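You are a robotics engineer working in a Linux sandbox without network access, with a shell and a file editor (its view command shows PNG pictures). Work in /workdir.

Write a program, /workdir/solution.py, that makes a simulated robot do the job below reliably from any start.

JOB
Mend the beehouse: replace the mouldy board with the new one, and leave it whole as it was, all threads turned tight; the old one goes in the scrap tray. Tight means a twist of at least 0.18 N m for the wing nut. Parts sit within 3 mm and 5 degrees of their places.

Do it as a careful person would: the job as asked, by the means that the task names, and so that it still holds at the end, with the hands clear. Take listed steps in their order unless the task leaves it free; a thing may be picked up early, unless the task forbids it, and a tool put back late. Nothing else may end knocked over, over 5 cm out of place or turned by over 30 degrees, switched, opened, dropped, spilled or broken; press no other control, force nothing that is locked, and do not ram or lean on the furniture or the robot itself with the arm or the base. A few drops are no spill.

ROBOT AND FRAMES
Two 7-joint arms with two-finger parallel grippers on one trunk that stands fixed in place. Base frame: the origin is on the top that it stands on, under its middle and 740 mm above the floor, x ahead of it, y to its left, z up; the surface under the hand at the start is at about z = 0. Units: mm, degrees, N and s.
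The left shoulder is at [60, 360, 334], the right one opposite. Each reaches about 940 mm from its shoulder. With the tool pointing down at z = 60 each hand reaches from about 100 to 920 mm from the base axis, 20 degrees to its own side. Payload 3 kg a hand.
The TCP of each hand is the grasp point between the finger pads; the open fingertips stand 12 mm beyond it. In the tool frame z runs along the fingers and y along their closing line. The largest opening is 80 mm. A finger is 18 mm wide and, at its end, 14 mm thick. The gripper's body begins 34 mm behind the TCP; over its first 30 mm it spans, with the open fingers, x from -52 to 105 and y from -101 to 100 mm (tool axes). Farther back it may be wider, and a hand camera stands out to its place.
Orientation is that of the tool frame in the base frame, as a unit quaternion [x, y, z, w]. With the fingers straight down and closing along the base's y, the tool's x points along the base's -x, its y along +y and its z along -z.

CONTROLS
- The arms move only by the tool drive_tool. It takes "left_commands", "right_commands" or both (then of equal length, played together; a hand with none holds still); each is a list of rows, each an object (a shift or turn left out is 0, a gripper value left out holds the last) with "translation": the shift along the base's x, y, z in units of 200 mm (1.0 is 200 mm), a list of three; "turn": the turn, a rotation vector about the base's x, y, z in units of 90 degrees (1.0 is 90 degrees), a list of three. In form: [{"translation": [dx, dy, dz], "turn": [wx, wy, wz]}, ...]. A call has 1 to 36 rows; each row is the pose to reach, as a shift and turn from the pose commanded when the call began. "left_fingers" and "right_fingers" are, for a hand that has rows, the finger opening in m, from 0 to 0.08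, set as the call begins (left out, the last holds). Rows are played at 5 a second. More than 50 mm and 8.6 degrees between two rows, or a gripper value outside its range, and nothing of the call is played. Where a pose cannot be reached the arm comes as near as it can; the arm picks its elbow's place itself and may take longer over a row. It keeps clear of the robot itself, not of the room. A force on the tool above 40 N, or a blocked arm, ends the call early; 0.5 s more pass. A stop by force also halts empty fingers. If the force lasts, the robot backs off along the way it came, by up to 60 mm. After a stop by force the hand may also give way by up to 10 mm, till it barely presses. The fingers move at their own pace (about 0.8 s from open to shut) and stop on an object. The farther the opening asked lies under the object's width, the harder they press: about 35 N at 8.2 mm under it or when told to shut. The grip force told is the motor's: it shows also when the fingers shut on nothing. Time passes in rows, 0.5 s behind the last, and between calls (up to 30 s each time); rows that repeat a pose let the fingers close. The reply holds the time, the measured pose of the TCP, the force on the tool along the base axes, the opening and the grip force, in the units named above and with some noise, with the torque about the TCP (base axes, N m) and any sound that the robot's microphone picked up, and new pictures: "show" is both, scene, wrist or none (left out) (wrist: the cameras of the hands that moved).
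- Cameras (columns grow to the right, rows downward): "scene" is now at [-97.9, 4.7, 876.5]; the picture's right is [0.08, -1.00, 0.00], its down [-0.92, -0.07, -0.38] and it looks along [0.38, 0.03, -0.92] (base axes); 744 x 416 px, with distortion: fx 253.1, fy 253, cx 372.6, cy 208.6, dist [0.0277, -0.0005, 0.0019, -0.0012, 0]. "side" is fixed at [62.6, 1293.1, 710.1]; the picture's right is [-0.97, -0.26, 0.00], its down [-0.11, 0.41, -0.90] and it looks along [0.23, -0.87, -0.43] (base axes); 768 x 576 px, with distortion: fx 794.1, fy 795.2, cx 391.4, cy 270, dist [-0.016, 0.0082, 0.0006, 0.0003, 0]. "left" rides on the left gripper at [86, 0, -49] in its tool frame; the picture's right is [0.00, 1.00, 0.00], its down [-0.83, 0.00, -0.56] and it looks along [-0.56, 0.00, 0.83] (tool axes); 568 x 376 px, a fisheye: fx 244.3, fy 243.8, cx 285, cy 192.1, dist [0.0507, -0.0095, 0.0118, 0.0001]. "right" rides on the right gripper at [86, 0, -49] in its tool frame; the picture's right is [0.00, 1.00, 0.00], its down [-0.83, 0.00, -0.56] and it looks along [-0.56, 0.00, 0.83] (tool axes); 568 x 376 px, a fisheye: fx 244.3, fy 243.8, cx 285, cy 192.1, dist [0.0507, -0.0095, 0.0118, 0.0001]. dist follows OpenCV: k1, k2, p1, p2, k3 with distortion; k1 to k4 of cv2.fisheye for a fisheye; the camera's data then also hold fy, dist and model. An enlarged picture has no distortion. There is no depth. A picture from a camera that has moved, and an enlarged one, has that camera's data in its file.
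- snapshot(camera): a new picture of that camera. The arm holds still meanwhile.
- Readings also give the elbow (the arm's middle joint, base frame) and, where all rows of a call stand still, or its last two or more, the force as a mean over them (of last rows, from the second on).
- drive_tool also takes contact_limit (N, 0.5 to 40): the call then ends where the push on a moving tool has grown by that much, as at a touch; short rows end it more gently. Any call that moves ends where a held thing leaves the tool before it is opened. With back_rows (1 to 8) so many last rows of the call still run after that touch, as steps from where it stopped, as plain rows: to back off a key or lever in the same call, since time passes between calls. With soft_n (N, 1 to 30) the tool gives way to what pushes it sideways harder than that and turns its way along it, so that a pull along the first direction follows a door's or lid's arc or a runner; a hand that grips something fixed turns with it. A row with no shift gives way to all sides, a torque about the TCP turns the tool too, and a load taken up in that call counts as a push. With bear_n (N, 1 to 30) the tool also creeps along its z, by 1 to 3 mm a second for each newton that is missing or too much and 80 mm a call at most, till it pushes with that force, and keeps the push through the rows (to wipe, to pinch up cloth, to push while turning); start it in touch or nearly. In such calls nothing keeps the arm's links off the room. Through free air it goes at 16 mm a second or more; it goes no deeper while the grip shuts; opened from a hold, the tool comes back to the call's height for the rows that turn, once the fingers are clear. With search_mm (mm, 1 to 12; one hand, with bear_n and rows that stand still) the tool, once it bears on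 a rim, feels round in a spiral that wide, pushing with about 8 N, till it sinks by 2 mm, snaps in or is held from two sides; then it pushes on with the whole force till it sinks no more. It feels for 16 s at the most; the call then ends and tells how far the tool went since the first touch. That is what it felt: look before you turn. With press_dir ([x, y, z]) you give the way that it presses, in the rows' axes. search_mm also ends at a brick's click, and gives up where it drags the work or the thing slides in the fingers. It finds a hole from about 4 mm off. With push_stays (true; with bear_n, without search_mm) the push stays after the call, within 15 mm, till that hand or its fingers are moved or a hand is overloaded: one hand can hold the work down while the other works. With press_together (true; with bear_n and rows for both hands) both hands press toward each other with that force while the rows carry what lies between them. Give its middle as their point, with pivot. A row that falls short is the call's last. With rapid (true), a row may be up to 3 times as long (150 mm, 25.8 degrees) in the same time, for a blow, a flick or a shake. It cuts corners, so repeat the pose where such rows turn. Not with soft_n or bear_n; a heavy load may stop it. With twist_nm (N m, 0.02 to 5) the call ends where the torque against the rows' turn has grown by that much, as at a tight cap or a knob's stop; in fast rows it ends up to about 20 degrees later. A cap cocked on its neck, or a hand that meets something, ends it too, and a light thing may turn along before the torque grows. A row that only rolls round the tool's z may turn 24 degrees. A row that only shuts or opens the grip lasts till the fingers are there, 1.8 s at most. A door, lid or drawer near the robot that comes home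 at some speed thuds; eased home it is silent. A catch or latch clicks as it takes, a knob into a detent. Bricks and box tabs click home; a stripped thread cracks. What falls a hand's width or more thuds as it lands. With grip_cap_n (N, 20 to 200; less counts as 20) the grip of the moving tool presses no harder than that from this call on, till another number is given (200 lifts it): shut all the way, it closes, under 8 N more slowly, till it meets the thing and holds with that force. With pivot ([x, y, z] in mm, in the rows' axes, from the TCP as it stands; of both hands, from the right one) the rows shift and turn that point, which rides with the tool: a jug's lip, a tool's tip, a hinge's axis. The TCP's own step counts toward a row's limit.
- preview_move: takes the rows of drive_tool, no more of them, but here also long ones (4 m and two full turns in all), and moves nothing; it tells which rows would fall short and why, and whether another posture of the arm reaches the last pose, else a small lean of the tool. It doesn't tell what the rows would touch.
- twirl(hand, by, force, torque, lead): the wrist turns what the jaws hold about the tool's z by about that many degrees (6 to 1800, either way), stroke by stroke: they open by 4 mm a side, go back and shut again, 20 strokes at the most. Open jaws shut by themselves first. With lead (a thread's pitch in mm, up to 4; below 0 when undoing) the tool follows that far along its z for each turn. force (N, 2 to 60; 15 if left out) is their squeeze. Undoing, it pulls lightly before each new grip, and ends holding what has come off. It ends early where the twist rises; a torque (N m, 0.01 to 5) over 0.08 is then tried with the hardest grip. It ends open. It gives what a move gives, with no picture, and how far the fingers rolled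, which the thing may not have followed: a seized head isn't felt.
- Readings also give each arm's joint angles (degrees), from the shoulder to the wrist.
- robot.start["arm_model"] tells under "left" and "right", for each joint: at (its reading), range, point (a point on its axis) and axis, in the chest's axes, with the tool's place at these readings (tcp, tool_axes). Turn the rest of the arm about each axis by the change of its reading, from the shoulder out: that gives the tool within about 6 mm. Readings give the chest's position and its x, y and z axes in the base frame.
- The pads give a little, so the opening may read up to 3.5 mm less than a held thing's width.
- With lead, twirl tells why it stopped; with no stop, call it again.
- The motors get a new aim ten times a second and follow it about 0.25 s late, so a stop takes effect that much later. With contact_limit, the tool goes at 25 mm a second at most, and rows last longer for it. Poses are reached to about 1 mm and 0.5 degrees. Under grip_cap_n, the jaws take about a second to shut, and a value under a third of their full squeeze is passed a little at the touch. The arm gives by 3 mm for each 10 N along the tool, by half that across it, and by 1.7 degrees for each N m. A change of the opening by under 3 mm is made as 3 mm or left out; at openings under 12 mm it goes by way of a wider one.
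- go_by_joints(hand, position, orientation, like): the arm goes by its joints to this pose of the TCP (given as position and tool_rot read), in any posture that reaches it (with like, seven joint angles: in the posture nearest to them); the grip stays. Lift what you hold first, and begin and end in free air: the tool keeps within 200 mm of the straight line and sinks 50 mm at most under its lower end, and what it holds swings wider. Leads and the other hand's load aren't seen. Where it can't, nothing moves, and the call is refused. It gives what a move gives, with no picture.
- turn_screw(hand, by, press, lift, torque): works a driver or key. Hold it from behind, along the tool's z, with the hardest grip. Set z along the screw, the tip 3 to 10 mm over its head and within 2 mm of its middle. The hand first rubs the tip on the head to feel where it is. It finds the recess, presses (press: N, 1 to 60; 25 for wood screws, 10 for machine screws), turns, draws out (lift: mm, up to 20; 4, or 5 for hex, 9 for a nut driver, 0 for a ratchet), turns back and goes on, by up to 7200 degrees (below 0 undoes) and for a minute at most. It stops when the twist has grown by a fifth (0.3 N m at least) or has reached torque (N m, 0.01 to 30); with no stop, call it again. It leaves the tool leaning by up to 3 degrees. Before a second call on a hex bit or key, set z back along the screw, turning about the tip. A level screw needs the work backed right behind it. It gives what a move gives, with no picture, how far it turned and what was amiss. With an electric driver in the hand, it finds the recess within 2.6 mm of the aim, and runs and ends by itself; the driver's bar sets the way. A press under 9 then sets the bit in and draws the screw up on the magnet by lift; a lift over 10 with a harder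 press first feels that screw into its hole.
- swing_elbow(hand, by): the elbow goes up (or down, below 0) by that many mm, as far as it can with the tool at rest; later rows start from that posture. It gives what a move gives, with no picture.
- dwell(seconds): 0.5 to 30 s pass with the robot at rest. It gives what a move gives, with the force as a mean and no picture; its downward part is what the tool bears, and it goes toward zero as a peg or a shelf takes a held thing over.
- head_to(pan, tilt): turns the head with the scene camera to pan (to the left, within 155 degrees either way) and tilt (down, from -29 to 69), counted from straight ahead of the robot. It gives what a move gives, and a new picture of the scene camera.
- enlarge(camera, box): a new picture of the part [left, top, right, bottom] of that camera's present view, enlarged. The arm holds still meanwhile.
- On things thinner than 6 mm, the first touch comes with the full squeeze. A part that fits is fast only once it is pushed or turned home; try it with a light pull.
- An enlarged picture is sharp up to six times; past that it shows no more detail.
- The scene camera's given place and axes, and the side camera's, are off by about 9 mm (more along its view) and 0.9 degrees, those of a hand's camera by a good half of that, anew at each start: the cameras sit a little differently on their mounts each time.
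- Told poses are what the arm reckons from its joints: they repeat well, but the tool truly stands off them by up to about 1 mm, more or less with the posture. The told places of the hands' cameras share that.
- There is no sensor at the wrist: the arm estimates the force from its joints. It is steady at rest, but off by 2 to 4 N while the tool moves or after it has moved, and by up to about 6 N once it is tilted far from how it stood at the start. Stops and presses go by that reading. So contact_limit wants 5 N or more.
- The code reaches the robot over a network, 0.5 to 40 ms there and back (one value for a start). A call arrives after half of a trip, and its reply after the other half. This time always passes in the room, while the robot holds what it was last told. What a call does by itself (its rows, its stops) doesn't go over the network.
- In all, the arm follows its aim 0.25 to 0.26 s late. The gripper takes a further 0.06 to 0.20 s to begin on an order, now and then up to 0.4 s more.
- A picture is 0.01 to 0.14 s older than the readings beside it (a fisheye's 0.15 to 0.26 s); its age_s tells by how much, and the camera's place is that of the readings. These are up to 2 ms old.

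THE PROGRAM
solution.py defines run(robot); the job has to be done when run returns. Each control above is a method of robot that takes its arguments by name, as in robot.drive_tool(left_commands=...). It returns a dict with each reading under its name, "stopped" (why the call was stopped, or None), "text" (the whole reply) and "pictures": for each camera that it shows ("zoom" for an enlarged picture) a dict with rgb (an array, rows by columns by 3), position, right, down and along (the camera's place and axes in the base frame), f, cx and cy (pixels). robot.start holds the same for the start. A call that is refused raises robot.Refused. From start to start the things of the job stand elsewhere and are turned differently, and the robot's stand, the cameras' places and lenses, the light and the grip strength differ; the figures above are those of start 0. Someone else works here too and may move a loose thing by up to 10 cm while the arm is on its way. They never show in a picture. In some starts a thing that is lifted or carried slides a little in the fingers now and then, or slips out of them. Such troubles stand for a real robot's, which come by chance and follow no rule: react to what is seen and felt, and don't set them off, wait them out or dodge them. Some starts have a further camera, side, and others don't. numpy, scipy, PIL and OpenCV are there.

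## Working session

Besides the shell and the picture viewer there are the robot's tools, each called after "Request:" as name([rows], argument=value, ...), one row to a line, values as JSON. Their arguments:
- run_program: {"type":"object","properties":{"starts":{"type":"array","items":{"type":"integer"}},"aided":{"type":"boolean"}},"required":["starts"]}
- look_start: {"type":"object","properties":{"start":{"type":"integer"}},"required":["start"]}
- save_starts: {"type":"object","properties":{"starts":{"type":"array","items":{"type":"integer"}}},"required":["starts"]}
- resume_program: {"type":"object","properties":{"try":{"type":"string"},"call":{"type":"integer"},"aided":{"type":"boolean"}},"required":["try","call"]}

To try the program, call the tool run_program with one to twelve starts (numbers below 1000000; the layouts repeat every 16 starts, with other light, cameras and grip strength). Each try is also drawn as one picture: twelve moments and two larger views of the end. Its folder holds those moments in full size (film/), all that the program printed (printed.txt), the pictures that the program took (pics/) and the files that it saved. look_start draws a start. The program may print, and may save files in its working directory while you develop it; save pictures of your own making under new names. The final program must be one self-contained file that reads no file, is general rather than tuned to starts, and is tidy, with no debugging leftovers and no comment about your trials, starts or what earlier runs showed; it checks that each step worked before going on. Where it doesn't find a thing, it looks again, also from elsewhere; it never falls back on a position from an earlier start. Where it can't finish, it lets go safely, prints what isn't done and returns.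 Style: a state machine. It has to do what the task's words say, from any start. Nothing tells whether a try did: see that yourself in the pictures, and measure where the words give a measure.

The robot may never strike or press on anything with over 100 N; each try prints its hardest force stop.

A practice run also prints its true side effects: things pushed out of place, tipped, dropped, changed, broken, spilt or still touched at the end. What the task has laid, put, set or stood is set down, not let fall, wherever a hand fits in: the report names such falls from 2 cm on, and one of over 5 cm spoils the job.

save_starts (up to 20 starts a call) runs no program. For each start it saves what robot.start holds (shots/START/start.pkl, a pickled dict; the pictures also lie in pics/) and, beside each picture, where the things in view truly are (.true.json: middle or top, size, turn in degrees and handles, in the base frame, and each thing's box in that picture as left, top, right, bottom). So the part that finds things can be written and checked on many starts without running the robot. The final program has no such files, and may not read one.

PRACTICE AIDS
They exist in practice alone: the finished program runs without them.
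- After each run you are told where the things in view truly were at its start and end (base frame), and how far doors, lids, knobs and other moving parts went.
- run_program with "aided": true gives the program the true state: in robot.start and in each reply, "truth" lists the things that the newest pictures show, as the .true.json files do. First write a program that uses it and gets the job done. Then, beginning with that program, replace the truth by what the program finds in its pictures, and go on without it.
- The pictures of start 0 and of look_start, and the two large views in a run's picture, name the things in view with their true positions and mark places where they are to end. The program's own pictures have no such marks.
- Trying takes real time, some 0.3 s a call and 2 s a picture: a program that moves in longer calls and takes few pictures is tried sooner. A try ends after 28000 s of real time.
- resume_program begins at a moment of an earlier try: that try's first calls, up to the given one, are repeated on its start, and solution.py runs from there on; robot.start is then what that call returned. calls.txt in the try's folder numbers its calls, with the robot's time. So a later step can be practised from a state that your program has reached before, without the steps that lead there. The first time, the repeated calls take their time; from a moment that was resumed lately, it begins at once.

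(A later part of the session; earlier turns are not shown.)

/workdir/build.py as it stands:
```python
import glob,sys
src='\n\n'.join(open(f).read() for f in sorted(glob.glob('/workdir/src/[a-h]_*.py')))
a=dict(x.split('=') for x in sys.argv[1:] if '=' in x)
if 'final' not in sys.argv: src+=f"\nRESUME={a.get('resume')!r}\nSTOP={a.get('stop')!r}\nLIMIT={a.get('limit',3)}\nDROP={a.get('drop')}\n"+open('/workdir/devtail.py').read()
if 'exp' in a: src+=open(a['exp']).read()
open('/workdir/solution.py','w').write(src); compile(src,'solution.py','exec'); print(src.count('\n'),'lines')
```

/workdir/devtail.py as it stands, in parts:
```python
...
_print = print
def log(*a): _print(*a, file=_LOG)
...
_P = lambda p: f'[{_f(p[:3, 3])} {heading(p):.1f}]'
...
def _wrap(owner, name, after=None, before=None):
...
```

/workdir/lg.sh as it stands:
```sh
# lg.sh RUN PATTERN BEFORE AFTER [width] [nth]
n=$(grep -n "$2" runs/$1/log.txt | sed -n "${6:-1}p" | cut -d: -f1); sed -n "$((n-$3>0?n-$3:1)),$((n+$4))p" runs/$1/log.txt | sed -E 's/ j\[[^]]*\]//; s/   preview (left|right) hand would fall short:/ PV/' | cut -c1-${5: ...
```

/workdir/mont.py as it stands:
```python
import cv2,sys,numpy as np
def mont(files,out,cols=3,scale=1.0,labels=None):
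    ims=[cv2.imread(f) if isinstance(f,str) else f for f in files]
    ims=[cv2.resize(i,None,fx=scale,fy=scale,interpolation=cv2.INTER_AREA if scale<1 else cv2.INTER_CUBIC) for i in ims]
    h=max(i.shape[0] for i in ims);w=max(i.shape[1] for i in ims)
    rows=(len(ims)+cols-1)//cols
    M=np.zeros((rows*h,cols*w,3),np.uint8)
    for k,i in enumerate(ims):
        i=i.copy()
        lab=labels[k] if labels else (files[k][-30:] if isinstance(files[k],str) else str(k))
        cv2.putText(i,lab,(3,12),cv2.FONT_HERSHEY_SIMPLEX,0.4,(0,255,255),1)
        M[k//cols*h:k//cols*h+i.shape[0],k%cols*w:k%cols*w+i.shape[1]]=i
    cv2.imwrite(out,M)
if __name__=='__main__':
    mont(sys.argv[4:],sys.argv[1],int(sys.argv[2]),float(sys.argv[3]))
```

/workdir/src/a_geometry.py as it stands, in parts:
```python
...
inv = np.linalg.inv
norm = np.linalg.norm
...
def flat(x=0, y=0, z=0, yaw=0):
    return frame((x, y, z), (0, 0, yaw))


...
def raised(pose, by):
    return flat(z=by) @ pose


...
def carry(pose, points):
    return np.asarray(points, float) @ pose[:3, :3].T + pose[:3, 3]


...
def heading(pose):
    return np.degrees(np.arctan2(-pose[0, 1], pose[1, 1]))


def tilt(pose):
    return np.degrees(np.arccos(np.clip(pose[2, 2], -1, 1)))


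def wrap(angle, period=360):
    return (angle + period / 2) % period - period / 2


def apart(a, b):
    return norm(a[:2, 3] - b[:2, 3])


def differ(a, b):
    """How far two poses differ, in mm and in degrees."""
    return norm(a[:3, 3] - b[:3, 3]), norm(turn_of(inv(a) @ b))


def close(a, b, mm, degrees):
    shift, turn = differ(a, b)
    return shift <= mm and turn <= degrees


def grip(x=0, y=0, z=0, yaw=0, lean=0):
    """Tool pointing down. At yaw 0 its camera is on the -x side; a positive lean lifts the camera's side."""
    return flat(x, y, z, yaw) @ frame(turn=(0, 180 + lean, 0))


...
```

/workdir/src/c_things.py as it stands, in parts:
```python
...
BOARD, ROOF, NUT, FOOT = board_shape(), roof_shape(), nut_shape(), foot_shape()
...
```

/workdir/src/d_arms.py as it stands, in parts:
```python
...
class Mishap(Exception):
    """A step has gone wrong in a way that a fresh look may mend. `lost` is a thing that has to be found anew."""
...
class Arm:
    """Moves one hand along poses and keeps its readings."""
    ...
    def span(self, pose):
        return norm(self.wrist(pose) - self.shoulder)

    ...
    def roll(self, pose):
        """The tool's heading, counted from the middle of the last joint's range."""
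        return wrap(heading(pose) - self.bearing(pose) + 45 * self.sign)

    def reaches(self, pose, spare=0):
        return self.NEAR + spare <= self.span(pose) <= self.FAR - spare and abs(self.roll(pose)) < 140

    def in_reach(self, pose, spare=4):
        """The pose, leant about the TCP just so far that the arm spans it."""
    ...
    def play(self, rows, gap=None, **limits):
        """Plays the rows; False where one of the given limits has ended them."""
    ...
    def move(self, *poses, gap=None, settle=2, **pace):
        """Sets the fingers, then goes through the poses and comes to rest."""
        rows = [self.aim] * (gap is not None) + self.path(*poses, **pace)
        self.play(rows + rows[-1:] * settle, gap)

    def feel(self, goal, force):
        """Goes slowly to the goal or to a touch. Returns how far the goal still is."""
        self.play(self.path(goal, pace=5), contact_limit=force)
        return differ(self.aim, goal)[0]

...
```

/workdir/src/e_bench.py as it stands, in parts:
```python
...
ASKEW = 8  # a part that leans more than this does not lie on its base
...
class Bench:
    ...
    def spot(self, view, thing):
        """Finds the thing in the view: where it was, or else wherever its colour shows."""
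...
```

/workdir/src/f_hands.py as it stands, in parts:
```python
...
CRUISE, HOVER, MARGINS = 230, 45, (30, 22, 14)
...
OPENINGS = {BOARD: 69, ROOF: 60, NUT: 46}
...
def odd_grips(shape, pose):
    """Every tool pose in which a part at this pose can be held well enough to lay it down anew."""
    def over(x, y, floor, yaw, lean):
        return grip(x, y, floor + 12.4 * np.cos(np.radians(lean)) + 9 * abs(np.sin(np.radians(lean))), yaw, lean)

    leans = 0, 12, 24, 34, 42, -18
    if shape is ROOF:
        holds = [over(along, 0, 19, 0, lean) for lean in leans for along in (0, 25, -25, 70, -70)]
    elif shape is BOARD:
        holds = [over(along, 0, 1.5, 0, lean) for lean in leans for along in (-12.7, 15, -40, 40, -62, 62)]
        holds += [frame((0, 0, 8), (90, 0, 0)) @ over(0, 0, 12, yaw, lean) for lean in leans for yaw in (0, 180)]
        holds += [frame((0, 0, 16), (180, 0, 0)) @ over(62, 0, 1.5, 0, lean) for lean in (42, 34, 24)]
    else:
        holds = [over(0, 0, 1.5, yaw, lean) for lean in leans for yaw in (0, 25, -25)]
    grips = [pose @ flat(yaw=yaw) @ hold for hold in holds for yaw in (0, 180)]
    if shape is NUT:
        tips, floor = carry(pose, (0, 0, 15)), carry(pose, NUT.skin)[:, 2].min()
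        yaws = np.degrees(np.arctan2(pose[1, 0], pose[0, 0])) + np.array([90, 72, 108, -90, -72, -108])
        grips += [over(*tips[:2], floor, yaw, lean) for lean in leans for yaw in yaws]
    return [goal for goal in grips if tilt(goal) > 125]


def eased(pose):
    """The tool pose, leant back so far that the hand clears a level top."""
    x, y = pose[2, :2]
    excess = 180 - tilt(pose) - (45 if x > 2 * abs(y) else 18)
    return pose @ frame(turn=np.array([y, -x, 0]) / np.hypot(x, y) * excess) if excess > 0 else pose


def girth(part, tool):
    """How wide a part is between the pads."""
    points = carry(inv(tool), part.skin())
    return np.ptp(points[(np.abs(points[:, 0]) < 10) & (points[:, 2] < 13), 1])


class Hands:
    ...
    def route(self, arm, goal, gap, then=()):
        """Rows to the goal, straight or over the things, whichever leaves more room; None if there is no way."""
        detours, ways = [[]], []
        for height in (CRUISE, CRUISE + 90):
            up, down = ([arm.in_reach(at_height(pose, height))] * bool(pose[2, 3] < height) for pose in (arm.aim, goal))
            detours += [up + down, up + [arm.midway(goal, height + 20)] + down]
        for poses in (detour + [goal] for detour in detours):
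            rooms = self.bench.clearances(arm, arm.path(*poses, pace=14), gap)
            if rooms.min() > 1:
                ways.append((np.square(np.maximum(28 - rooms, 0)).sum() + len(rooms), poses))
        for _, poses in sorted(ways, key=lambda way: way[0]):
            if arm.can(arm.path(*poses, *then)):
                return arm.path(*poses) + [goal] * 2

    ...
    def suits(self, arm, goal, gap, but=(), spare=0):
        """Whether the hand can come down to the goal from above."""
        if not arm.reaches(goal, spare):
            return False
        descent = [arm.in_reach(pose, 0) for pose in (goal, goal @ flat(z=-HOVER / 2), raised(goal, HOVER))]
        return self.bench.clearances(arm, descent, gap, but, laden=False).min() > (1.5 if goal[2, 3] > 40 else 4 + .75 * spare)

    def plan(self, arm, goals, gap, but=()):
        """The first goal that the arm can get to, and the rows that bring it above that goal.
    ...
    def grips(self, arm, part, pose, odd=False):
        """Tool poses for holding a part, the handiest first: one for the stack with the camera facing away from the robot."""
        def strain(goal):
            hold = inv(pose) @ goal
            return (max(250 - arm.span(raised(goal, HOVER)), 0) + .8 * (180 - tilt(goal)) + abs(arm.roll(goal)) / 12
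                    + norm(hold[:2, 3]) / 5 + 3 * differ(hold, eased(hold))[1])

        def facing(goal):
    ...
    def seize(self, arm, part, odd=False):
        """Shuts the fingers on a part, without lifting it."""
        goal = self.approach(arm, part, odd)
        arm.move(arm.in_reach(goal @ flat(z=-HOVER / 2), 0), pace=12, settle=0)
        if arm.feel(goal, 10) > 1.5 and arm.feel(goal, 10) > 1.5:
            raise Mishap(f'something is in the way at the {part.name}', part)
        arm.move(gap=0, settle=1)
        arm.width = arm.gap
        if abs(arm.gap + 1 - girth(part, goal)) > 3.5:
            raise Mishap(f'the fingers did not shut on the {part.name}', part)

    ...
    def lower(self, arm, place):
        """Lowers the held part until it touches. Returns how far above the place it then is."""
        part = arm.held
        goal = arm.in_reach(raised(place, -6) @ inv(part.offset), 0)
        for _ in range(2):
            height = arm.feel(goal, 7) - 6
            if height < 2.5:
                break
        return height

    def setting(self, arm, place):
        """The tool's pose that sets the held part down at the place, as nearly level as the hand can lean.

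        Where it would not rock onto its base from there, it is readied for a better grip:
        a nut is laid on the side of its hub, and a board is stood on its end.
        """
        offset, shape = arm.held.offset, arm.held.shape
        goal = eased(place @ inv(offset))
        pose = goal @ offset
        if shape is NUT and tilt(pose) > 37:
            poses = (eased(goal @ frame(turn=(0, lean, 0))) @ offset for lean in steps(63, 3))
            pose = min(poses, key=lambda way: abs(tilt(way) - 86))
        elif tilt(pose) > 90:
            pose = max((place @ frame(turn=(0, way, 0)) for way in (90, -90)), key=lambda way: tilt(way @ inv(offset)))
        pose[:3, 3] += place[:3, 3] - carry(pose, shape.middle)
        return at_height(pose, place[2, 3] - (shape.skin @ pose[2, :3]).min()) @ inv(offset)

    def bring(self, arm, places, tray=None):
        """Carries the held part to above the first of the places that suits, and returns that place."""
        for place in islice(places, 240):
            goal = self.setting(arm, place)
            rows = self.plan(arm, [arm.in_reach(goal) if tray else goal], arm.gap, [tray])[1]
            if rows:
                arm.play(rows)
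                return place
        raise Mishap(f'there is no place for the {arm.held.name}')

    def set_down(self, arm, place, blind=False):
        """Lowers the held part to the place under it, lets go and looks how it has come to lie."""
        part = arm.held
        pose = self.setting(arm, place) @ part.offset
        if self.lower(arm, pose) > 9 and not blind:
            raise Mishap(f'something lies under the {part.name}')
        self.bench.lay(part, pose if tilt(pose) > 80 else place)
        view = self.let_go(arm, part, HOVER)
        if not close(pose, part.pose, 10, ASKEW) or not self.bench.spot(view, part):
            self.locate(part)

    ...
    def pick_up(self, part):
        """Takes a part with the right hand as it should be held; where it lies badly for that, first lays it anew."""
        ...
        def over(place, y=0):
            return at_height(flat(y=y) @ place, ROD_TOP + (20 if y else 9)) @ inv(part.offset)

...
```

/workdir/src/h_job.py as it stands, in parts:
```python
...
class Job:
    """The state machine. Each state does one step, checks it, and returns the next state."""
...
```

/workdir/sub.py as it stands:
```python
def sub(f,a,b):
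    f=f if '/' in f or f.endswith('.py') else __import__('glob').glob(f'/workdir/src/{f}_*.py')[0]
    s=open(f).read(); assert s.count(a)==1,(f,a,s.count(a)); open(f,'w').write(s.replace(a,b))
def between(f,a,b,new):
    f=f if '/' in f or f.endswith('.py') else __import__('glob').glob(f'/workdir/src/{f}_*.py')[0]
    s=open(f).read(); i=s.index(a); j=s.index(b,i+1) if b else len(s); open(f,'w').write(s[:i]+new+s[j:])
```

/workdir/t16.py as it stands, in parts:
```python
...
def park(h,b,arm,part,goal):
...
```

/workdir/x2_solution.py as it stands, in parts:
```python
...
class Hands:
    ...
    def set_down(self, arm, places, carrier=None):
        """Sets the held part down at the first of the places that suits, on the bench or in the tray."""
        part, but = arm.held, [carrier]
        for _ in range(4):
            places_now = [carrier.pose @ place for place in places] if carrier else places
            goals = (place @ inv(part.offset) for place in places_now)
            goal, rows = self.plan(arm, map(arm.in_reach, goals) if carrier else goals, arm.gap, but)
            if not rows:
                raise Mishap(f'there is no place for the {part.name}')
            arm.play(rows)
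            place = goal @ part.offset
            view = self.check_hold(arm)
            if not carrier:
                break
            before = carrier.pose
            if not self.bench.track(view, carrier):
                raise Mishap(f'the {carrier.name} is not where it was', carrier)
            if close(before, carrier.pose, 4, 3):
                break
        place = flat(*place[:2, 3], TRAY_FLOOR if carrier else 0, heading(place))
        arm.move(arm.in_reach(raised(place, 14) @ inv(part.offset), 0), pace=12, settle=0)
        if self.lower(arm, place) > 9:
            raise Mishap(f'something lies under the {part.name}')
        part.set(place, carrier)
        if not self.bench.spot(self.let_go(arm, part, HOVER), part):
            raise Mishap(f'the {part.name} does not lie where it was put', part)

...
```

```bash
cd /workdir && cp -r src src_bak_025 && cat > e.py <<'EOF'
from sub import *
sub('f', "            if rooms.min() > 1:\n", "            if rooms[-1] > 1 and np.trim_zeros(rooms > 1, 'f').all():\n")
between('f', "    if shape is NUT:\n        tips, floor", "    return [goal for goal in grips if tilt", '''    if shape is NUT:
        middle, tips = carry(pose, [NUT.middle, (0, 0, 15)])[:, :2]
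        floor, wings = carry(pose, NUT.skin)[:, 2].min() + 1.5, np.degrees(np.arctan2(pose[1, 0], pose[0, 0]))
        grips += [over(*tips, floor, wings + yaw, lean) for lean in leans[1:] for yaw in (90, -90)]
        grips += [over(*middle, floor, wings + yaw, lean) for lean in leans for yaw in range(0, 360, 20)]
''')
sub('f', '''def girth(part, tool):''', '''def nut_lean(hold):
    """The lean at which to set down a nut that is held so, and how far that leaves it from standing.

    If it cannot be brought to rock onto its base, it is laid on the side of its hub with its wings level.
    From there a grip on the tips of the wings stands it up.
    """
    leans = np.arange(-20, 53, 2)
    up = hold[:3, :3] @ [np.sin(np.radians(leans)), 0 * leans, -np.cos(np.radians(leans))]
    slope, _, rise = np.degrees(np.arcsin(np.clip(up, -1, 1)))
    flaws = np.where(rise > 60, 90 - rise, 60 + np.abs(rise) + 2 * np.abs(slope))
    return leans[flaws.argmin()], flaws.min()


def awkwardness(shape, hold):
    """How badly a grip serves to set a part down on its base. A nut has to be held square to its wings."""
    if shape is NUT:
        return 1.5 * nut_lean(hold)[1] + 220 * abs(np.sin(2 * np.arccos(np.clip(hold[0, 1], -1, 1))))
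    return norm(hold[:2, 3]) / 5 + 3 * differ(hold, eased(hold))[1]


def girth(part, tool):''')
sub('f', '''            hold = inv(pose) @ goal
            return (max(250 - arm.span(raised(goal, HOVER)), 0) + .8 * (180 - tilt(goal)) + abs(arm.roll(goal)) / 12
                    + norm(hold[:2, 3]) / 5 + 3 * differ(hold, eased(hold))[1])
''', '''            return (max(250 - arm.span(raised(goal, HOVER)), 0) + .8 * (180 - tilt(goal)) + abs(arm.roll(goal)) / 12
                    + awkwardness(part.shape, inv(pose) @ goal))
''')
between('f', "        Where it would not rock onto", "        elif tilt(pose) > 90:", '''        A board that lies on its face is stood on its end, ready for a better grip.
        """
        offset, shape = arm.held.offset, arm.held.shape
        pose = eased(place @ inv(offset)) @ offset
        if shape is NUT and tilt(pose) > 1:
            pose = grip(yaw=heading(place @ inv(offset)), lean=nut_lean(inv(offset))[0]) @ offset
''')
between('f', "        for place in islice(places, 240):", "            rows = self.plan(arm, [arm.in_reach(goal)", '''        part = arm.held
        for place in islice(places, 240):
            goal = self.setting(arm, place)
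            pose = goal @ part.offset
            if tilt(pose) > 45 and not tray:
                if not any(self.suits(arm, anew, OPENINGS[part.shape], spare=4) for anew in self.grips(arm, part, pose, True)[:3]):
                    continue
''')
sub('f', "there is no place for the {arm.held.name}", "there is no place for the {part.name}")
sub('f', "        if not close(pose, part.pose, 10, ASKEW) or not self.bench.spot(view, part):", "        if tilt(pose) > ASKEW or not self.bench.spot(view, part):")
EOF
python e.py; cat off.py; cat x3.py | head -30
```

```text
import glob,pickle,sys,time
for f in sorted(glob.glob('/workdir/src/[a-h]_*.py')): exec(compile(open(f).read(),f,'exec'))
from mont import mont
np.set_printoptions(precision=2,suppress=True,linewidth=190)
def load(run):
    D=pickle.load(open(f'/workdir/runs/{run}/data.pkl','rb'))
    return D[1] if isinstance(D,tuple) else D
def mk(d,mount=None,tone=None):
    mount=mount if mount is not None else d['mount'] if d.get('mount') is not None else CAMERA
    if tone is None: tone=d.get('tone')
    if np.shape(tone)!=(2,3): tone=NO_TONE
    return View(d['pic'],d['p'],d['gap'],mount,tone)
def tones(D):
    T={}
    for d in D:
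        if d['side'] not in T and d['mount'] is not None and d['pic'].get('model')=='fisheye' and d['p'][2]>300: T[d['side']]=bench_tone(mk(d,tone=0))
    for d in D: d['tone']=T.get(d['side'],T['right'])
    return D
def draw(v,E,scale=1,im=None,col=(255,255,0),camera=None):
    if im is None: im=cv2.resize(v.picture['rgb'][...,::-1].copy(),None,fx=scale,fy=scale,interpolation=cv2.INTER_CUBIC)
    for u in v.pixels(E[:,:3],camera):
        if np.abs(u).max()<3000: cv2.circle(im,(int(((u[0]+.5)*scale-.5)*16),int(((u[1]+.5)*scale-.5)*16)),12,col,-1,cv2.LINE_AA,4)
    return im
def ortho(v,pose,hx,hy,res=.25,tick=10):
    g=grid(steps(hy,res)[::-1],steps(hx,res))[:,::-1]; n=len(steps(hy,res))
    uv=v.pixels(carry(pose,np.c_[g,0*g[:,0]])).reshape(n,-1,2).astype(np.float32)
    im=cv2.remap(v.picture['rgb'][...,::-1].copy(),uv,None,cv2.INTER_CUBIC)
    im=(255*(im/255)**.7).astype(np.uint8)
    for x in np.arange(-(hx//tick)*tick,hx,tick):
        for y in np.arange(-(hy//tick)*tick,hy,tick):
            cv2.drawMarker(im,(round((x+hx)/res),round((hy-y)/res)),(255,255,0) if x and y else (0,0,255),cv2.MARKER_CROSS,3)
    return im
sh=lambda n:NUT if 'nut' in n else ROOF if n=='roof' else FOOT if n=='beehouse' else TRAY if 'tray' in n else BOARD if 'board' in n else LEAFLET if 'leaf' in n else TRUNK
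TN={'board 6':'orange','board 5':'green','roof':'nest roof','board 4':'mouldy','board 3':'red','beehouse':'slate','near wing nut':'wing','far wing nut':'wing'}
def okay(d,n,tol=3):
    W=dict(d['world'])
    if n not in W: return False
    t=[t for t in d['truth'] or [] if t['name'].startswith(TN.get(n,n))]
    return any(norm(np.array(q.get('centre',q.get('top'))[:2])-W[n][:2,3])<tol for q in t)
class FakeRobot:
    def preview_move(s,**k): return {'text':''}
    class Refused(Exception): pass
    def go_by_joints(s,**k): raise s.Refused()
def job(run,call):
    G=globals()
    class U(pickle.Unpickler):
        def persistent_load(s,k): return FakeRobot() if k=='robot' else G[k]
    J=U(open(f'/workdir/runs/{run}/job_{call}.pkl','rb')).load(); return J,J.bench,J.hands
P=lambda p:f'({p[0,3]:.0f},{p[1,3]:.0f},{p[2,3]:.0f} y{heading(p):.0f} t{np.degrees(np.arccos(np.clip(abs(p[2,2]),0,1))):.0f})'
def world(d):
    """A Bench as logged with this view."""
    b=Bench(); W=dict(d['world']); C={'board 6':[(.52,-.41,0)],'board 5':[(-.68,-.35,0)],'board 3':[(.72,.02,0)]}
    for t in [b.leaflet,b.tray,b.house,b.new,b.roof]+b.boards+b.nuts:
        if t.name in W: t.set(W[t.name]); t.colours=C.get(t.name,t.colours)
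    for t in [b.new,b.roof]+b.boards+b.nuts:
        if t.offset is not None and b.house.offset is not None and apart(t.pose,b.house.pose)<50 and t.pose[2,3]<160: t.set(t.pose,b.house)
    return b
def truebench(d):
    b=Bench(); T=d['truth']
    g=lambda k:[t for t in T if t['name'].startswith(k) and 'centre' in t]
    def put(th,k):
        if g(k): t=g(k)[0]; th.set(flat(*t['centre'][:2],0,wrap(t['yaw']+90,360 if th.shape is BOARD else 180)))
    put(b.house,'slate'); put(b.tray,'scrap'); put(b.new,'new'); put(b.leaflet,'leaf')
    if b.leaflet.offset is None:
        W=dict(d['world'])
    return b

def run(robot):
    J = Job(robot); h = J.hands; R, L = h.right, h.left
    L.move(L.rest); R.move(grip(260, 0, 400)); R.move(grip(260, 60, 300))
    def test(tag):
        o = robot.dwell(seconds=.5); log(tag, o['t'], o['left_joint angles'], o['left_elbow'], o['left_position'])
        for x, y in ((190, 170), (222, 170), (240, 220), (203, 227), (160, 210), (267, 360), (215, 290), (150, 140)):
            s = ''
            for yaw in (0, 45, 90, 135, 180, -145, -45):
                g = grip(x, y, 20, yaw)
                rows = R.path(at_height(g, 235), pace=150, turn=25); n = len(rows)
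                rows += [at_height(g, z) for z in (200, 160, 110, 60, 20)]
                t = robot.preview_move(**R.commands(rows))['text']
                if 'fall short' not in t: s += ' ok      '; continue
                bad = [int(k) - n for k in t.split('row ')[1].split(' (')[0].split(',')]
                s += ' ' + ('A' if 'other arm' in t else 'B' if 'body' in t else 'R') + ('+' if 'another posture' in t else '-') + ''.join(str(k) if k in bad else '.' for k in range(6))
            log('  ', x, y, s)
    test('A')
    for tag, yaw, r, like in (('P1', 55, 560, [55, 0, -110, 90, 0, 90, 0]), ('P3', 85, 500, [50, -35, -120, 90, -20, 100, 0]), ('back', 55, 500, [-55, 0, 0, 90, 0, 90, 0]), ('P2', 55, 560, [-125, 0, 70, 90, 0, 90, 0]), ('P4', 75, 600, [-125, 25, 60, 90, 0, 90, 0])):
        p = flat(60, 360, 0, yaw) @ grip(r, 0, 520)
        try:
            o = robot.go_by_joints(hand='left', position=p[:3, 3].tolist(), orientation=Rotation.from_matrix(p[:3, :3]).as_quat().tolist(), like=like)
            robot.snapshot(camera='scene')
        except Exception as e:
            log(tag, 'refused', e); continue
        test(tag)
```

```bash
cd /workdir && python - <<'EOF'
from sub import *
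sub('f', "self.grips(arm, part, pose, True)[:3])", "self.grips(arm, part, pose, True)[:2])")
EOF
cat > x5.py <<'EOF'

_N = dict(n=0, rng=np.random.default_rng(SEED))
def fasten(job):
    h, b, r = job.hands, job.bench, _N['rng']
    nut = next(n for n in b.nuts if n.carrier is not b.house)
    h.pick_up(nut); _print('PICKED', _N['n'], 'mishaps', job.mishaps); log('PICKED', _N['n'])
    if _N['n'] >= COUNT: h.park(h.right); return None
    _N['n'] += 1; arm = h.right
    while True:
        k = r.random(); p = (1 - k) * b.house.pose[:2, 3] + k * np.array([330, -100]) + r.normal(0, 45, 2)
        g = grip(*p, r.uniform(200, 230) if apart(flat(*p), b.house.pose) < 170 else r.uniform(90, 200), r.uniform(-60, 120), r.uniform(-15, 40))
        rows = arm.reaches(g) and h.route(arm, g, arm.gap)
        if rows: break
    arm.play(rows); log('DROP', _P(nut.pose)); job.mishaps = -1
    arm.play([arm.aim] * 3, 80); arm.play([arm.aim] * 2, 0)
    raise Mishap('dropped on purpose')
Job.fasten = fasten
_run0 = Job.run
def _run(job):
    if getattr(job.interrupted, '__name__', '') == 'fasten': job.interrupted = job.fasten
    job.mishaps = 0
    _run0(job)
Job.run = _run
_wrap(Bench, 'pin_down', lambda r, b, v, t, p: log('   slope', round(np.degrees(np.arcsin(t.pose[2, 0])))))
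EOF
(echo "SEED=1; COUNT=3"; cat x5.py) > x.py; python build.py resume=/workdir/runs/024_start35/job_457.pkl limit=5 exp=x.py
```

```text
1948 lines
```

Request:
resume_program(try="024_start35", call=457, aided=true)

```text
start 35: the program ran to its end; ended at 2382 s after 1008 calls; force stops 3, the hardest at 40 N; side effects: none; picture: runs/025_start35/film.png
truly, at the start (base frame, mm): blue nest board middle [285.0, 120.0, 30.0], turned -90.0 degrees; white nest board middle [285.0, 120.0, 46.0], turned -90.0 degrees; red nest board middle [285.0, 120.0, 62.0], turned -90.0 degrees; new board middle [279.0, 360.0, 8.0], turned 136.0 degrees; green nest board middle [285.0, 120.0, 94.0], turned -90.0 degrees; orange nest board middle [285.0, 120.0, 110.0], turned -90.0 degrees; nest roof middle [285.0, 120.0, 133.0], turned -90.0 degrees; wing nut middle [240.0, 120.0, 158.0], turned -90.0 degrees; wing nut middle [330.0, 120.0, 158.0], turned -90.0 degrees; mouldy board middle [285.0, 120.0, 78.0], turned -90.0 degrees; scrap tray top [278.0, -190.0, 4.0], turned -58.0 degrees; leaflet middle [604.0, 224.0, 133.0], turned -91.0 degrees; slate foot middle [285.0, 120.0, 81.0], turned -90.0 degrees
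truly, at the end (base frame, mm): blue nest board middle [285.0, 118.0, 30.0], turned -92.0 degrees; white nest board middle [285.0, 118.0, 46.0], turned -92.0 degrees; red nest board middle [285.0, 118.0, 62.0], turned -92.0 degrees; new board middle [284.0, 117.0, 78.0], turned -92.0 degrees; green nest board middle [284.0, 117.0, 94.0], turned -92.0 degrees; orange nest board middle [285.0, 118.0, 110.0], turned -92.0 degrees; nest roof middle [284.0, 118.0, 132.0], turned -92.0 degrees; wing nut middle [240.0, 120.0, 157.0], turned -160.0 degrees; wing nut middle [453.0, -186.0, 7.0], turned -166.0 degrees; mouldy board middle [279.0, -189.0, 12.0], turned -57.0 degrees; scrap tray top [278.0, -190.0, 4.0], turned -58.0 degrees
Mishap: the right hand was stopped in row 11 (right hand): the force on the tool passed its limit at 40 N (the readings are from after the stop); the commanded pose is now the measured one
Mishap: the right hand cannot get at the far wing nut
Mishap: the right hand was stopped in row 11 (right hand): the force on the tool passed its limit at 40 N (the readings are from after the stop); the commanded pose is now the measured one
Mishap: the right hand was stopped in row 11 (right hand): the force on the tool passed its limit at 40 N (the readings are from after the stop); the commanded pose is now the measured one
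Mishap: the right hand cannot get at the far wing nut
Mishap: the right hand cannot get at the far wing nut
Not done: the far wing nut is not known to be tight
```

```bash
cd /workdir; grep -v "^   look\|preview\|outline\|patches" runs/025_start35/log.txt | sed -E 's/ j\[[^]]*\]//' | cut -c1-130 | grep -v " 1[45][0-9]\.[0-9]\] .* g79.9\| 3[23][0-9]\.[0-9]\] .* g79.9" | head -90
```

```text
== recover at call 457
> clear right
#458 733.0 r n21 [286.1 -50.6 230.5] 119 F[0 0 -0] T-0.06 g0.0  
> trace far wing nut
> locate far wing nut
   track far wing nut True  [304.3 -52.5 11.9 -117.8] err[-0.3 -0.1 0.1 2.2] tilt120
   PIN far wing nut True [304.3 -52.5 11.9 -117.8] tilt119 err[-0.3 -0.1 0.1 2.2] tilt120
   slope -2
> relay far wing nut
> seize right far wing nut 
#476 756.5 r n8 [315.6 -59.4 60.7] 149 F[1 1 1] T-0.28 g46.1  
   track far wing nut True  [303.3 -52.0 11.9 -114.8] err[-1.0 0.8 0.1 5.2] tilt120
#478 757.9 r n2 [310.6 -56.7 37.1] 152 F[0 0 -0] T-0.14 g46.1  
#479 759.4 r n5 [314.4 -58.7 15.9] 152 F[-0 -1 -0] T-0.24 g46.1  
#480 761.3 r n2 [314.4 -58.7 15.3] 152 F[0 0 -1] T-0.07 g34.9  
#481 763.4 r n8 [314.5 -59.0 60.0] 152 F[2 0 0] T-0.24 g34.9  
   hold far wing nut [-13.6  -0.2   0.8] err[-1.3 0.1 0.6 2.8] tilt119
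> bring right 
#484 770.4 r n16 [405.2 -94.8 62.7] 121 F[2 1 -1] T-0.26 g34.9  
   hold far wing nut [-13.6  -0.2   0.8] err[-0.7 1.2 -0.8 56.7] tilt91
> set_down right  
#486 773.3 r n11 [404.9 -94.3 16.3] 122 F[1 3 0] T-0.47 g34.9 row 11 (right changed by as much as was asked; the 
   lower -0.7
#487 775.3 r n6 [405.0 -94.9 60.8] 121 F[2 2 -2] T-0.18 g46.1  
> locate far wing nut
   track far wing nut True  [397.7 -87.3 8.1 120.1] err[-1.4 -0.1 1.1 89.1] tilt90
   PIN far wing nut True [397.7 -87.3 8.1 120.1] tilt90 err[-1.4 -0.1 1.1 89.1] tilt90
   slope 20
> relay far wing nut
> seize right far wing nut 
#506 802.4 r n22 [403.1 -96.8 59.2] 29 F[0 -0 2] T-0.11 g46.1  
   track far wing nut True  [398.1 -88.2 8.1 122.4] err[-0.7 -0.7 1.1 -88.6] tilt90
#508 803.9 r n2 [403.0 -96.3 36.4] 31 F[-1 -1 2] T-0.20 g46.1  
#509 805.4 r n5 [402.8 -96.5 13.3] 31 F[1 -1 1] T-0.24 g46.1  
#510 811.1 r n2 [402.8 -96.3 13.6] 31 F[1 -1 1] T-0.25 g15.5  
#511 813.3 r n8 [403.4 -96.6 58.8] 31 F[-0 0 0] T-0.32 g15.5  
   hold far wing nut [ 0.  10.   5.8] err[-1.6 1.4 1.0 -86.1] tilt90
> bring right 
#514 821.0 r n27 [373.4 -51.5 58.0] -135 F[-0 1 0] T-0.28 g15.5  
   hold far wing nut [ 0.  10.   5.8] err[1.8 -1.1 0.5 75.4] tilt89
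> set_down right  
#516 823.9 r n11 [373.2 -51.2 14.7] -135 F[1 0 3] T-0.23 g15.5 row 11 (right changed by as much as was asked; the 
   lower 1.7
#517 826.0 r n6 [373.7 -50.4 59.8] -135 F[1 -0 2] T-0.35 g46.4  
> locate far wing nut
   track far wing nut True  [378.7 -56.8 8.6 127.2] err[-0.4 -0.7 1.1 84.2] tilt90
   PIN far wing nut True [378.7 -56.8 8.6 127.2] tilt93 err[-0.4 -0.7 1.1 84.2] tilt90
   slope -19
> relay far wing nut
> seize right far wing nut 
#536 857.0 r n20 [371.6 -49.3 59.5] 46 F[2 1 1] T-0.27 g46.1  
   track far wing nut True  [378.5 -57.6 8.6 122.8] err[0.0 -1.0 1.1 79.8] tilt90
#538 858.5 r n2 [372.0 -50.4 36.6] 42 F[0 -0 1] T-0.26 g46.1  
#539 860.0 r n5 [372.0 -50.3 13.6] 42 F[0 0 2] T-0.25 g46.1  
#540 865.8 r n2 [371.9 -50.3 13.8] 42 F[0 0 3] T-0.25 g15.5  
#541 867.9 r n8 [371.9 -49.7 58.6] 42 F[1 2 1] T-0.26 g15.5  
   hold far wing nut [  0.2 -10.    5.3] err[0.9 -2.7 0.8 79.4] tilt90
> bring right 
#544 876.3 r n32 [373.4 -51.2 58.5] -150 F[1 -1 1] T-0.11 g15.1  
   hold far wing nut [  0.2 -10.    5.3] err[-1.1 2.7 1.0 10.8] tilt90
> set_down right  
#546 879.1 r n11 [373.5 -50.6 14.5] -150 F[-0 1 1] T-0.33 g15.1 row 11 (right changed by as much as was asked; the 
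   lower 1.4
#547 881.2 r n6 [373.0 -50.8 59.0] -150 F[1 0 1] T-0.33 g46.4  
> locate far wing nut
   track far wing nut True  [368.6 -44.1 7.2 117.6] err[-1.2 0.4 0.5 85.6] tilt90
   PIN far wing nut True [368.6 -44.1 7.2 117.6] tilt89 err[-1.2 0.4 0.5 85.6] tilt90
   slope 17
> relay far wing nut
> seize right far wing nut 
#566 909.5 r n22 [373.7 -52.5 59.5] 33 F[1 -1 1] T-0.12 g46.1  
   track far wing nut True  [369.4 -44.4 7.2 116.9] err[-0.4 0.0 0.5 84.9] tilt90
#568 910.9 r n2 [374.4 -53.2 35.8] 31 F[-1 0 1] T-0.09 g46.1  
#569 912.4 r n5 [374.5 -53.3 14.0] 31 F[0 -0 1] T-0.17 g46.1  
#570 918.2 r n2 [374.4 -53.3 13.9] 31 F[0 -0 1] T-0.18 g15.5  
#571 920.3 r n8 [374.4 -52.8 58.7] 31 F[0 1 0] T-0.08 g15.5  
   hold far wing nut [-0.1 10.   6.7] err[-1.6 2.2 0.3 86.2] tilt91
> bring right 
#574 924.3 r n7 [376.1 -48.9 58.7] 60 F[-1 0 -1] T-0.18 g15.5  
   hold far wing nut [-0.1 10.   6.7] err[-1.9 1.4 -0.4 -24.2] tilt90
> set_down right  
#576 927.2 r n11 [376.8 -48.0 14.6] 60 F[2 -0 -0] T-0.25 g15.5 row 11 (right changed by as much as was asked; the 
   lower 0.7
#577 929.3 r n6 [375.9 -48.2 59.0] 60 F[0 1 -1] T-0.10 g45.4  
> locate far wing nut
#580 932.0 r n9 [401.1 -9.1 330.7] 46 F[0 -1 1] T-0.19 g79.6  
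#583 935.4 r n10 [378.8 -50.0 149.9] -10 F[2 -1 0] T-0.09 g79.6  
#587 939.3 r n15 [378.4 -49.6 149.7] 89 F[1 -1 1] T-0.30 g79.6  
#591 943.3 r n15 [377.5 -49.9 150.0] -171 F[0 1 1] T-0.18 g79.6  
   track far wing nut True  [369.9 -42.9 8.4 -43.6] err[-0.7 0.7 0.8 77.4] tilt90
```

```bash
cd /workdir && grep "slope\|PIN\|Mishap\|hold\|DROP\|PICKED" runs/025_start35/log.txt | cut -c1-120 | sed 's/far wing nut//' | paste -sd' ' | sed 's/   PIN/\nPIN/g' | cut -c1-230 | tail -n +5; ./lg.sh 025_start35 "40 N" 8 1 170
```

```text
PIN  True [368.6 -44.1 7.2 117.6] tilt89 err[-1.2 0.4 0.5 85.6] tilt90    slope 17    hold  [-0.1 10.   6.7] err[-1.6 2.2 0.3 86.2] tilt91    hold  [-0.1 10.   6.7] err[-1.9 1.4 -0.4 -24.2] tilt90 
PIN  True [369.9 -42.9 8.4 -43.6] tilt93 err[-0.7 0.7 0.8 77.4] tilt90    slope -17    hold  [-0.2 10.   5.5] err[-2.0 1.1 0.6 78.3] tilt90    hold  [-0.2 10.   5.5] err[-1.8 1.3 1.2 -13.1] tilt90 PRINT Mishap: the right hand was 
PIN  True [457.0 -18.6 7.3 154.3] tilt89 err[-1.8 -0.5 0.4 86.3] tilt90    slope 17    hold  [-0.  10.   6.6] err[-1.7 0.5 0.4 86.9] tilt90    hold  [-0.  10.   6.6] err[-1.6 1.3 0.5 -48.9] tilt90 
PIN  True [368.6 -43.7 8.2 -37.7] tilt93 err[-0.7 0.4 0.7 82.3] tilt90    slope -17    hold  [-0.1 10.   5.7] err[-1.8 0.4 1.0 81.1] tilt90    hold  [-0.1 10.   5.7] err[-2.3 0.6 0.2 -19.9] tilt90 
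PIN  True [456.2 -17.5 7.7 158.7] tilt92 err[-1.1 0.6 0.3 -81.3] tilt90    slope 15    hold  [ 0.1 10.   6.2] err[-2.0 0.7 0.1 -78.4] tilt91    hold  [ 0.1 10.   6.2] err[-2.0 1.0 0.4 -22.7] tilt90 
PIN  True [458.2 -13.7 7.2 -21.9] tilt87 err[-1.2 0.3 0.7 -80.9] tilt90    slope -17    hold  [ 0.1 10.   6.7] err[-2.2 1.1 0.6 -79.4] tilt90    hold  [ 0.1 10.   6.7] err[-0.5 2.6 0.8 11.2] tilt91 
PIN  True [462.7 3.8 8.1 103.8] tilt94 err[-1.3 -0.1 0.4 -75.2] tilt90    slope 15 PRINT Mishap: the right hand cannot get at the  
PIN  True [462.9 3.7 7.9 96.1] tilt92 err[-1.4 -0.3 0.5 -82.9] tilt90    slope 17    hold  [ 0.1 10.   6. ] err[-0.2 1.7 0.7 -81.6] tilt90    hold  [ 0.1 10.   6. ] err[2.0 -1.7 -0.1 -11.9] tilt90 
PIN  True [379.7 -56.0 7.5 144.8] tilt91 err[-0.9 -0.9 0.3 84.8] tilt90    slope -17    hold  [  0.1 -10.    6.4] err[1.9 -1.1 -0.3 84.9] tilt90    hold  [  0.1 -10.    6.4] err[1.0 -1.8 -0.4 24.8] tilt90 
PIN  True [427.4 -113.2 9.0 -22.5] tilt96 err[0.1 -0.5 0.9 -68.5] tilt90    slope 16    hold  [-0.3 -9.9  4.9] err[1.5 -1.9 0.6 -66.9] tilt90    hold  [-0.3 -9.9  4.9] err[-1.0 1.8 0.9 -1.4] tilt90 
PIN  True [403.4 -86.1 7.3 -54.7] tilt88 err[-0.7 0.2 0.6 -83.7] tilt90    slope -16    hold  [ 0.1 10.   6.6] err[-0.5 2.1 0.1 -85.1] tilt90    hold  [ 0.1 10.   6.6] err[1.6 -2.1 1.0 -1.2] tilt90 
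PIN  True [383.8 -53.2 8.4 -28.6] tilt94 err[0.3 0.4 0.7 -74.6] tilt90    slope 17    hold  [ -0.2 -10.    5.5] err[2.0 -1.9 -0.0 -75.9] tilt90    hold  [ -0.2 -10.    5.5] err[1.5 -2.3 -0.3 -1.0] tilt90 
PIN  True [465.4 -27.1 7.8 108.0] tilt93 err[-1.3 -0.3 0.3 79.0] tilt90    slope -16    hold  [  0.1 -10.    6.1] err[0.6 -2.4 -0.2 78.4] tilt91    hold  [  0.1 -10.    6.1] err[1.6 -1.8 -0.2 -10.3] tilt91 
PIN  True [474.4 -20.2 8.9 -17.6] tilt93 err[0.3 1.0 1.4 -78.6] tilt90    slope 20    hold  [ -0.2 -10.    5. ] err[2.3 -1.3 1.3 -81.5] tilt90    hold  [ -0.2 -10.    5. ] err[2.0 -1.5 0.4 7.8] tilt90 PRINT Mishap: the right hand 
PIN  True [485.2 -40.4 7.8 137.5] tilt91 err[-0.6 -0.2 0.6 84.5] tilt90    slope -18    hold  [  0.1 -10.    6.1] err[2.3 -1.9 0.5 87.2] tilt90    hold  [  0.1 -10.    6.1] err[-1.8 -1.8 0.2 -13.4] tilt91 
PIN  True [429.7 -221.0 7.7 -128.8] tilt92 err[-1.2 0.0 0.3 -83.8] tilt90    slope 16    hold  [ 0.1 10.   6.2] err[-1.5 -2.2 0.3 -83.1] tilt90    hold  [ 0.1 10.   6.2] err[-2.2 -1.4 0.3 -9.4] tilt90 
PIN  True [430.4 -222.8 8.6 -123.1] tilt94 err[-0.6 -0.7 1.0 -78.1] tilt90    slope 18    hold  [ 0.2 10.   5.3] err[-1.6 -1.2 0.5 -76.7] tilt90    hold  [ 0.2 10.   5.3] err[-1.7 -1.1 0.9 4.8] tilt90 PRINT Mishap: the right hand 
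PIN  True [429.5 -220.1 8.1 35.0] tilt93 err[-1.4 -0.1 0.6 83.0] tilt90    slope -17    hold  [-0.2 10.   5.8] err[-1.7 -1.7 0.7 79.1] tilt90    hold  [-0.2 10.   5.8] err[-1.4 -2.1 1.2 10.7] tilt90 
PIN  True [430.6 -222.8 8.9 -120.8] tilt94 err[-0.5 0.4 1.1 -75.8] tilt90    slope 18    hold  [ 0.2 10.   5. ] err[-1.9 -2.5 1.1 -73.6] tilt90    hold  [ 0.2 10.   5. ] err[-1.3 -1.8 1.3 7.4] tilt90 
PIN  True [427.2 -218.0 8.4 28.4] tilt94 err[-1.5 -0.3 0.7 76.4] tilt90    slope -16    hold  [-0.2 10.   5.5] err[-2.5 -1.2 -0.1 72.7] tilt90    hold  [-0.2 10.   5.5] err[-1.8 -1.8 0.5 5.7] tilt90 
PIN  True [431.1 -222.7 7.5 -127.9] tilt91 err[-0.1 -0.4 0.3 -83.9] tilt90    slope 16    hold  [ 0.1 10.   6.4] err[-1.7 -2.2 0.2 -85.1] tilt90    hold  [ 0.1 10.   6.4] err[-1.9 -2.1 0.5 1.0] tilt90 
PIN  True [431.0 -222.3 7.9 -135.4] tilt91 err[-0.7 -0.4 0.9 89.6] tilt90    slope 19 PRINT Mishap: the right hand cannot get at the  
PIN  True [430.5 -222.1 7.4 -134.7] tilt90 err[-1.5 -0.1 0.3 -89.7] tilt90    slope 17    hold  [ 0.  10.   6.5] err[-1.3 -2.0 -0.3 -88.4] tilt90    hold  [ 0.  10.   6.5] err[-0.8 2.2 0.5 -79.7] tilt90 
PIN  True [449.9 -176.5 7.3 -69.7] tilt88 err[-0.5 0.8 0.6 -83.7] tilt90    slope -16    hold  [ 0.1 10.   6.6] err[-0.2 1.6 0.2 -84.0] tilt90    hold  [ 0.1 10.   6.6] err[-1.6 -1.8 -0.4 -1.4] tilt90 
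PIN  True [430.6 -222.2 7.3 -134.4] tilt89 err[-0.7 0.2 0.4 89.6] tilt90    slope 16    hold  [-0.  10.   6.6] err[-1.0 -2.1 0.4 89.3] tilt91    hold  [-0.  10.   6.6] err[-1.1 1.8 0.3 -11.3] tilt90 
PIN  True [446.0 -176.9 7.6 103.9] tilt91 err[-1.1 0.2 0.4 -89.1] tilt90    slope 17    hold  [ 0.1 10.   6.3] err[-0.8 1.7 0.5 -85.5] tilt90    hold  [ 0.1 10.   6.3] err[0.3 2.3 -0.1 45.3] tilt90 
PIN  True [453.8 -176.7 10.8 -122.7] tilt100 err[0.0 0.5 2.0 58.3] tilt90    slope -18    hold  [-0.5  9.8  3.1] err[-0.1 1.7 1.8 57.7] tilt90    hold  [-0.5  9.8  3.1] err[-1.9 -2.1 1.4 -4.0] tilt90 
PIN  True [429.9 -221.3 7.3 -132.3] tilt90 err[-1.2 -0.1 0.3 -88.3] tilt90    slope 17    hold  [ 0.  10.   6.6] err[-1.1 -2.4 0.9 -86.1] tilt91    hold  [ 0.  10.   6.6] err[-1.3 1.6 0.8 -56.7] tilt90 
PIN  True [451.6 -175.9 7.2 -68.2] tilt87 err[-0.2 0.3 0.7 -81.2] tilt90    slope -17    hold  [ 0.2 10.   6.7] err[0.3 1.7 0.8 -83.7] tilt92    hold  [ 0.2 10.   6.7] err[-1.6 -1.8 0.9 12.0] tilt90 
PIN  True [432.1 -223.0 8.0 -124.3] tilt92 err[-0.5 -0.4 0.7 -81.3] tilt90    slope 18    hold  [ 0.1 10.   5.9] err[-1.3 -2.3 0.1 -82.6] tilt90    hold  [ 0.1 10.   5.9] err[-0.8 1.7 0.5 7.9] tilt90 
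PIN  True [449.9 -176.4 7.2 -71.6] tilt89 err[-0.6 -0.1 0.5 -85.6] tilt90    slope -17 PRINT Mishap: the right hand cannot get at the 
#601 965.6 r n8 [379.0 -48.9 58.7] 60 F[1 0 1] T-0.07 g15.5  
   look 52 #602
   hold far wing nut [-0.2 10.   5.5] err[-2.0 1.1 0.6 78.3] tilt90
> bring right 
#604 969.9 r n5 [464.3 -21.3 59.0] 60 F[-0 0 2] T-0.27 g15.5  
   look 53 #605
   hold far wing nut [-0.2 10.   5.5] err[-1.8 1.3 1.2 -13.1] tilt90
> set_down right  
#606 972.7 r n11 [465.9 -21.9 14.6] 60 F[1 -2 3] T-0.32 g25.6 row 11 (right passed its limit at 40 N (the readin 
PRINT Mishap: the right hand was stopped in row 11 (right hand): the force on the tool passed its limit at 40 N (the readings are from after the stop); the commanded pose
```

```bash
cd /workdir && cat > e.py <<'EOF'
from sub import *
between('f', "def nut_lean(hold):", "def girth(part, tool):", '''def nut_lean(hold):
    """The lean at which to set down a nut that is held so, and how far that leaves it from standing.

    If it cannot be brought to rock onto its base, it is laid on the side of its hub.
    From there a grip on the tips of its wings stands it up.
    """
    leans = np.radians(np.arange(-20, 53, 2))
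    tilts = np.degrees(np.arccos(np.clip(hold[2, 0] * np.sin(leans) - hold[2, 2] * np.cos(leans), -1, 1)))
    flaws = np.where(tilts < 30, tilts, 60 + np.abs(tilts - 90))
    return np.degrees(leans[flaws.argmin()]), flaws.min()


def wings(pose):
    """The direction of a nut's wings, seen from above."""
    return np.degrees(np.arctan2(pose[1, 0], pose[0, 0]))


def awkwardness(shape, pose, goal):
    """How badly a grip serves to set a part down on its base. A nut is best held square to its wings and to its axis."""
    hold = inv(pose) @ goal
    if shape is NUT:
        return 1.5 * nut_lean(hold)[1] + 5 * abs(wrap(heading(goal) - wings(pose), 90)) + 60 * abs(hold[2, 1])
    return norm(hold[:2, 3]) / 5 + 3 * differ(hold, eased(hold))[1]


''')
sub('f', "awkwardness(part.shape, inv(pose) @ goal)", "awkwardness(part.shape, pose, goal)")
between('f', "        floor, wings = carry", "    return [goal for goal in grips if tilt", '''        floor = carry(pose, NUT.skin)[:, 2].min() + 1.5
        grips += [over(*tips, floor, wings(pose) + yaw, lean) for lean in leans[1:] for yaw in (90, -90)]
        grips += [over(*middle, floor, wings(pose) + yaw, lean) for lean in leans for yaw in range(0, 360, 20)]
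''')
sub('f', '''        arm.move(gap=0, settle=1)
''', '''        if part.shape is NUT and tilt(part.pose) > 80:
            arm.feel(raised(goal, -5), 6)
            arm.move(raised(arm.aim, 1.2), settle=1)
        arm.move(gap=0, settle=1)
''')
EOF
python e.py; cat >> x5.py <<'EOF'
class Enough(Exception): pass
_read = Arm.read
def _capped(arm, reply):
    _read(arm, reply)
    if reply['t'] > _N.setdefault('t0', reply['t']) + CAP: raise Enough()
Arm.read = _capped
EOF
cat > x6.py <<'EOF'
_run1 = Job.run
def _probe(job):
    arm = job.hands.right
    arm.move(raised(arm.aim, 150), gap=46)
    for lean in (0, -18, 18, 42):
        g = grip(450, -100, 30, 0, lean); arm.move(raised(g, 60), g); arm.feel(raised(g, -22), 6); log('TOUCH', lean, arm.aim[2, 3], tilt(arm.aim)); arm.move(raised(g, 60))
    _run1(job)
Job.run = _probe
EOF
(echo "SEED=1; COUNT=4; CAP=420"; cat x5.py x6.py) > x.py; python build.py resume=/workdir/runs/024_start35/job_457.pkl limit=5 exp=x.py
```

```text
1970 lines
```

Request:
resume_program(try="024_start35", call=457, aided=true)

```text
start 35: the program ran to its end; ended at 737 s after 3 calls; force stops 1, the hardest at 40 N; side effects: none; picture: runs/026_start35/film.png
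truly, at the start (base frame, mm): blue nest board middle [285.0, 120.0, 30.0], turned -90.0 degrees; white nest board middle [285.0, 120.0, 46.0], turned -90.0 degrees; red nest board middle [285.0, 120.0, 62.0], turned -90.0 degrees; new board middle [279.0, 360.0, 8.0], turned 136.0 degrees; green nest board middle [285.0, 120.0, 94.0], turned -90.0 degrees; orange nest board middle [285.0, 120.0, 110.0], turned -90.0 degrees; nest roof middle [285.0, 120.0, 133.0], turned -90.0 degrees; wing nut middle [240.0, 120.0, 158.0], turned -90.0 degrees; wing nut middle [330.0, 120.0, 158.0], turned -90.0 degrees; mouldy board middle [285.0, 120.0, 78.0], turned -90.0 degrees; scrap tray top [278.0, -190.0, 4.0], turned -58.0 degrees; leaflet middle [604.0, 224.0, 133.0], turned -91.0 degrees; slate foot middle [285.0, 120.0, 81.0], turned -90.0 degrees
truly, at the end (base frame, mm): blue nest board middle [285.0, 118.0, 30.0], turned -92.0 degrees; white nest board middle [285.0, 118.0, 46.0], turned -92.0 degrees; red nest board middle [285.0, 118.0, 62.0], turned -92.0 degrees; new board middle [284.0, 117.0, 78.0], turned -92.0 degrees; green nest board middle [284.0, 117.0, 94.0], turned -92.0 degrees; orange nest board middle [285.0, 118.0, 110.0], turned -92.0 degrees; nest roof middle [284.0, 118.0, 132.0], turned -92.0 degrees; wing nut middle [240.0, 120.0, 157.0], turned -160.0 degrees; wing nut middle [312.0, -57.0, 7.0], turned -120.0 degrees; mouldy board middle [279.0, -189.0, 12.0], turned -57.0 degrees; scrap tray top [278.0, -190.0, 4.0], turned -58.0 degrees; scrap tray middle [278.0, -190.0, 14.0], turned -58.0 degrees; slate foot middle [285.0, 118.0, 81.0], turned -92.0 degrees; leaflet middle [604.0, 224.0, 133.0], turned -91.0 degrees
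.move(raised(g, 60))
                                                                  ~~~~~~~~^^^^^^^^^^^^^^^^^^^
  File "solution.py", line 718, in feel
    self.play(self.path(goal, pace=5), contact_limit=force)
    ~~~~~~~~~^^^^^^^^^^^^^^^^^^^^^^^^^^^^^^^^^^^^^^^^^^^^^^
  File "solution.py", line 708, in play
    raise Mishap(f'the {self.side} hand was ' + (stopped or 'left short of its aim'))
<run_path>.Mishap: the right hand was stopped in row 5 (right hand): the force on the tool passed its limit at 40 N (the readings are from after the stop); the commanded pose is now the measured one
```

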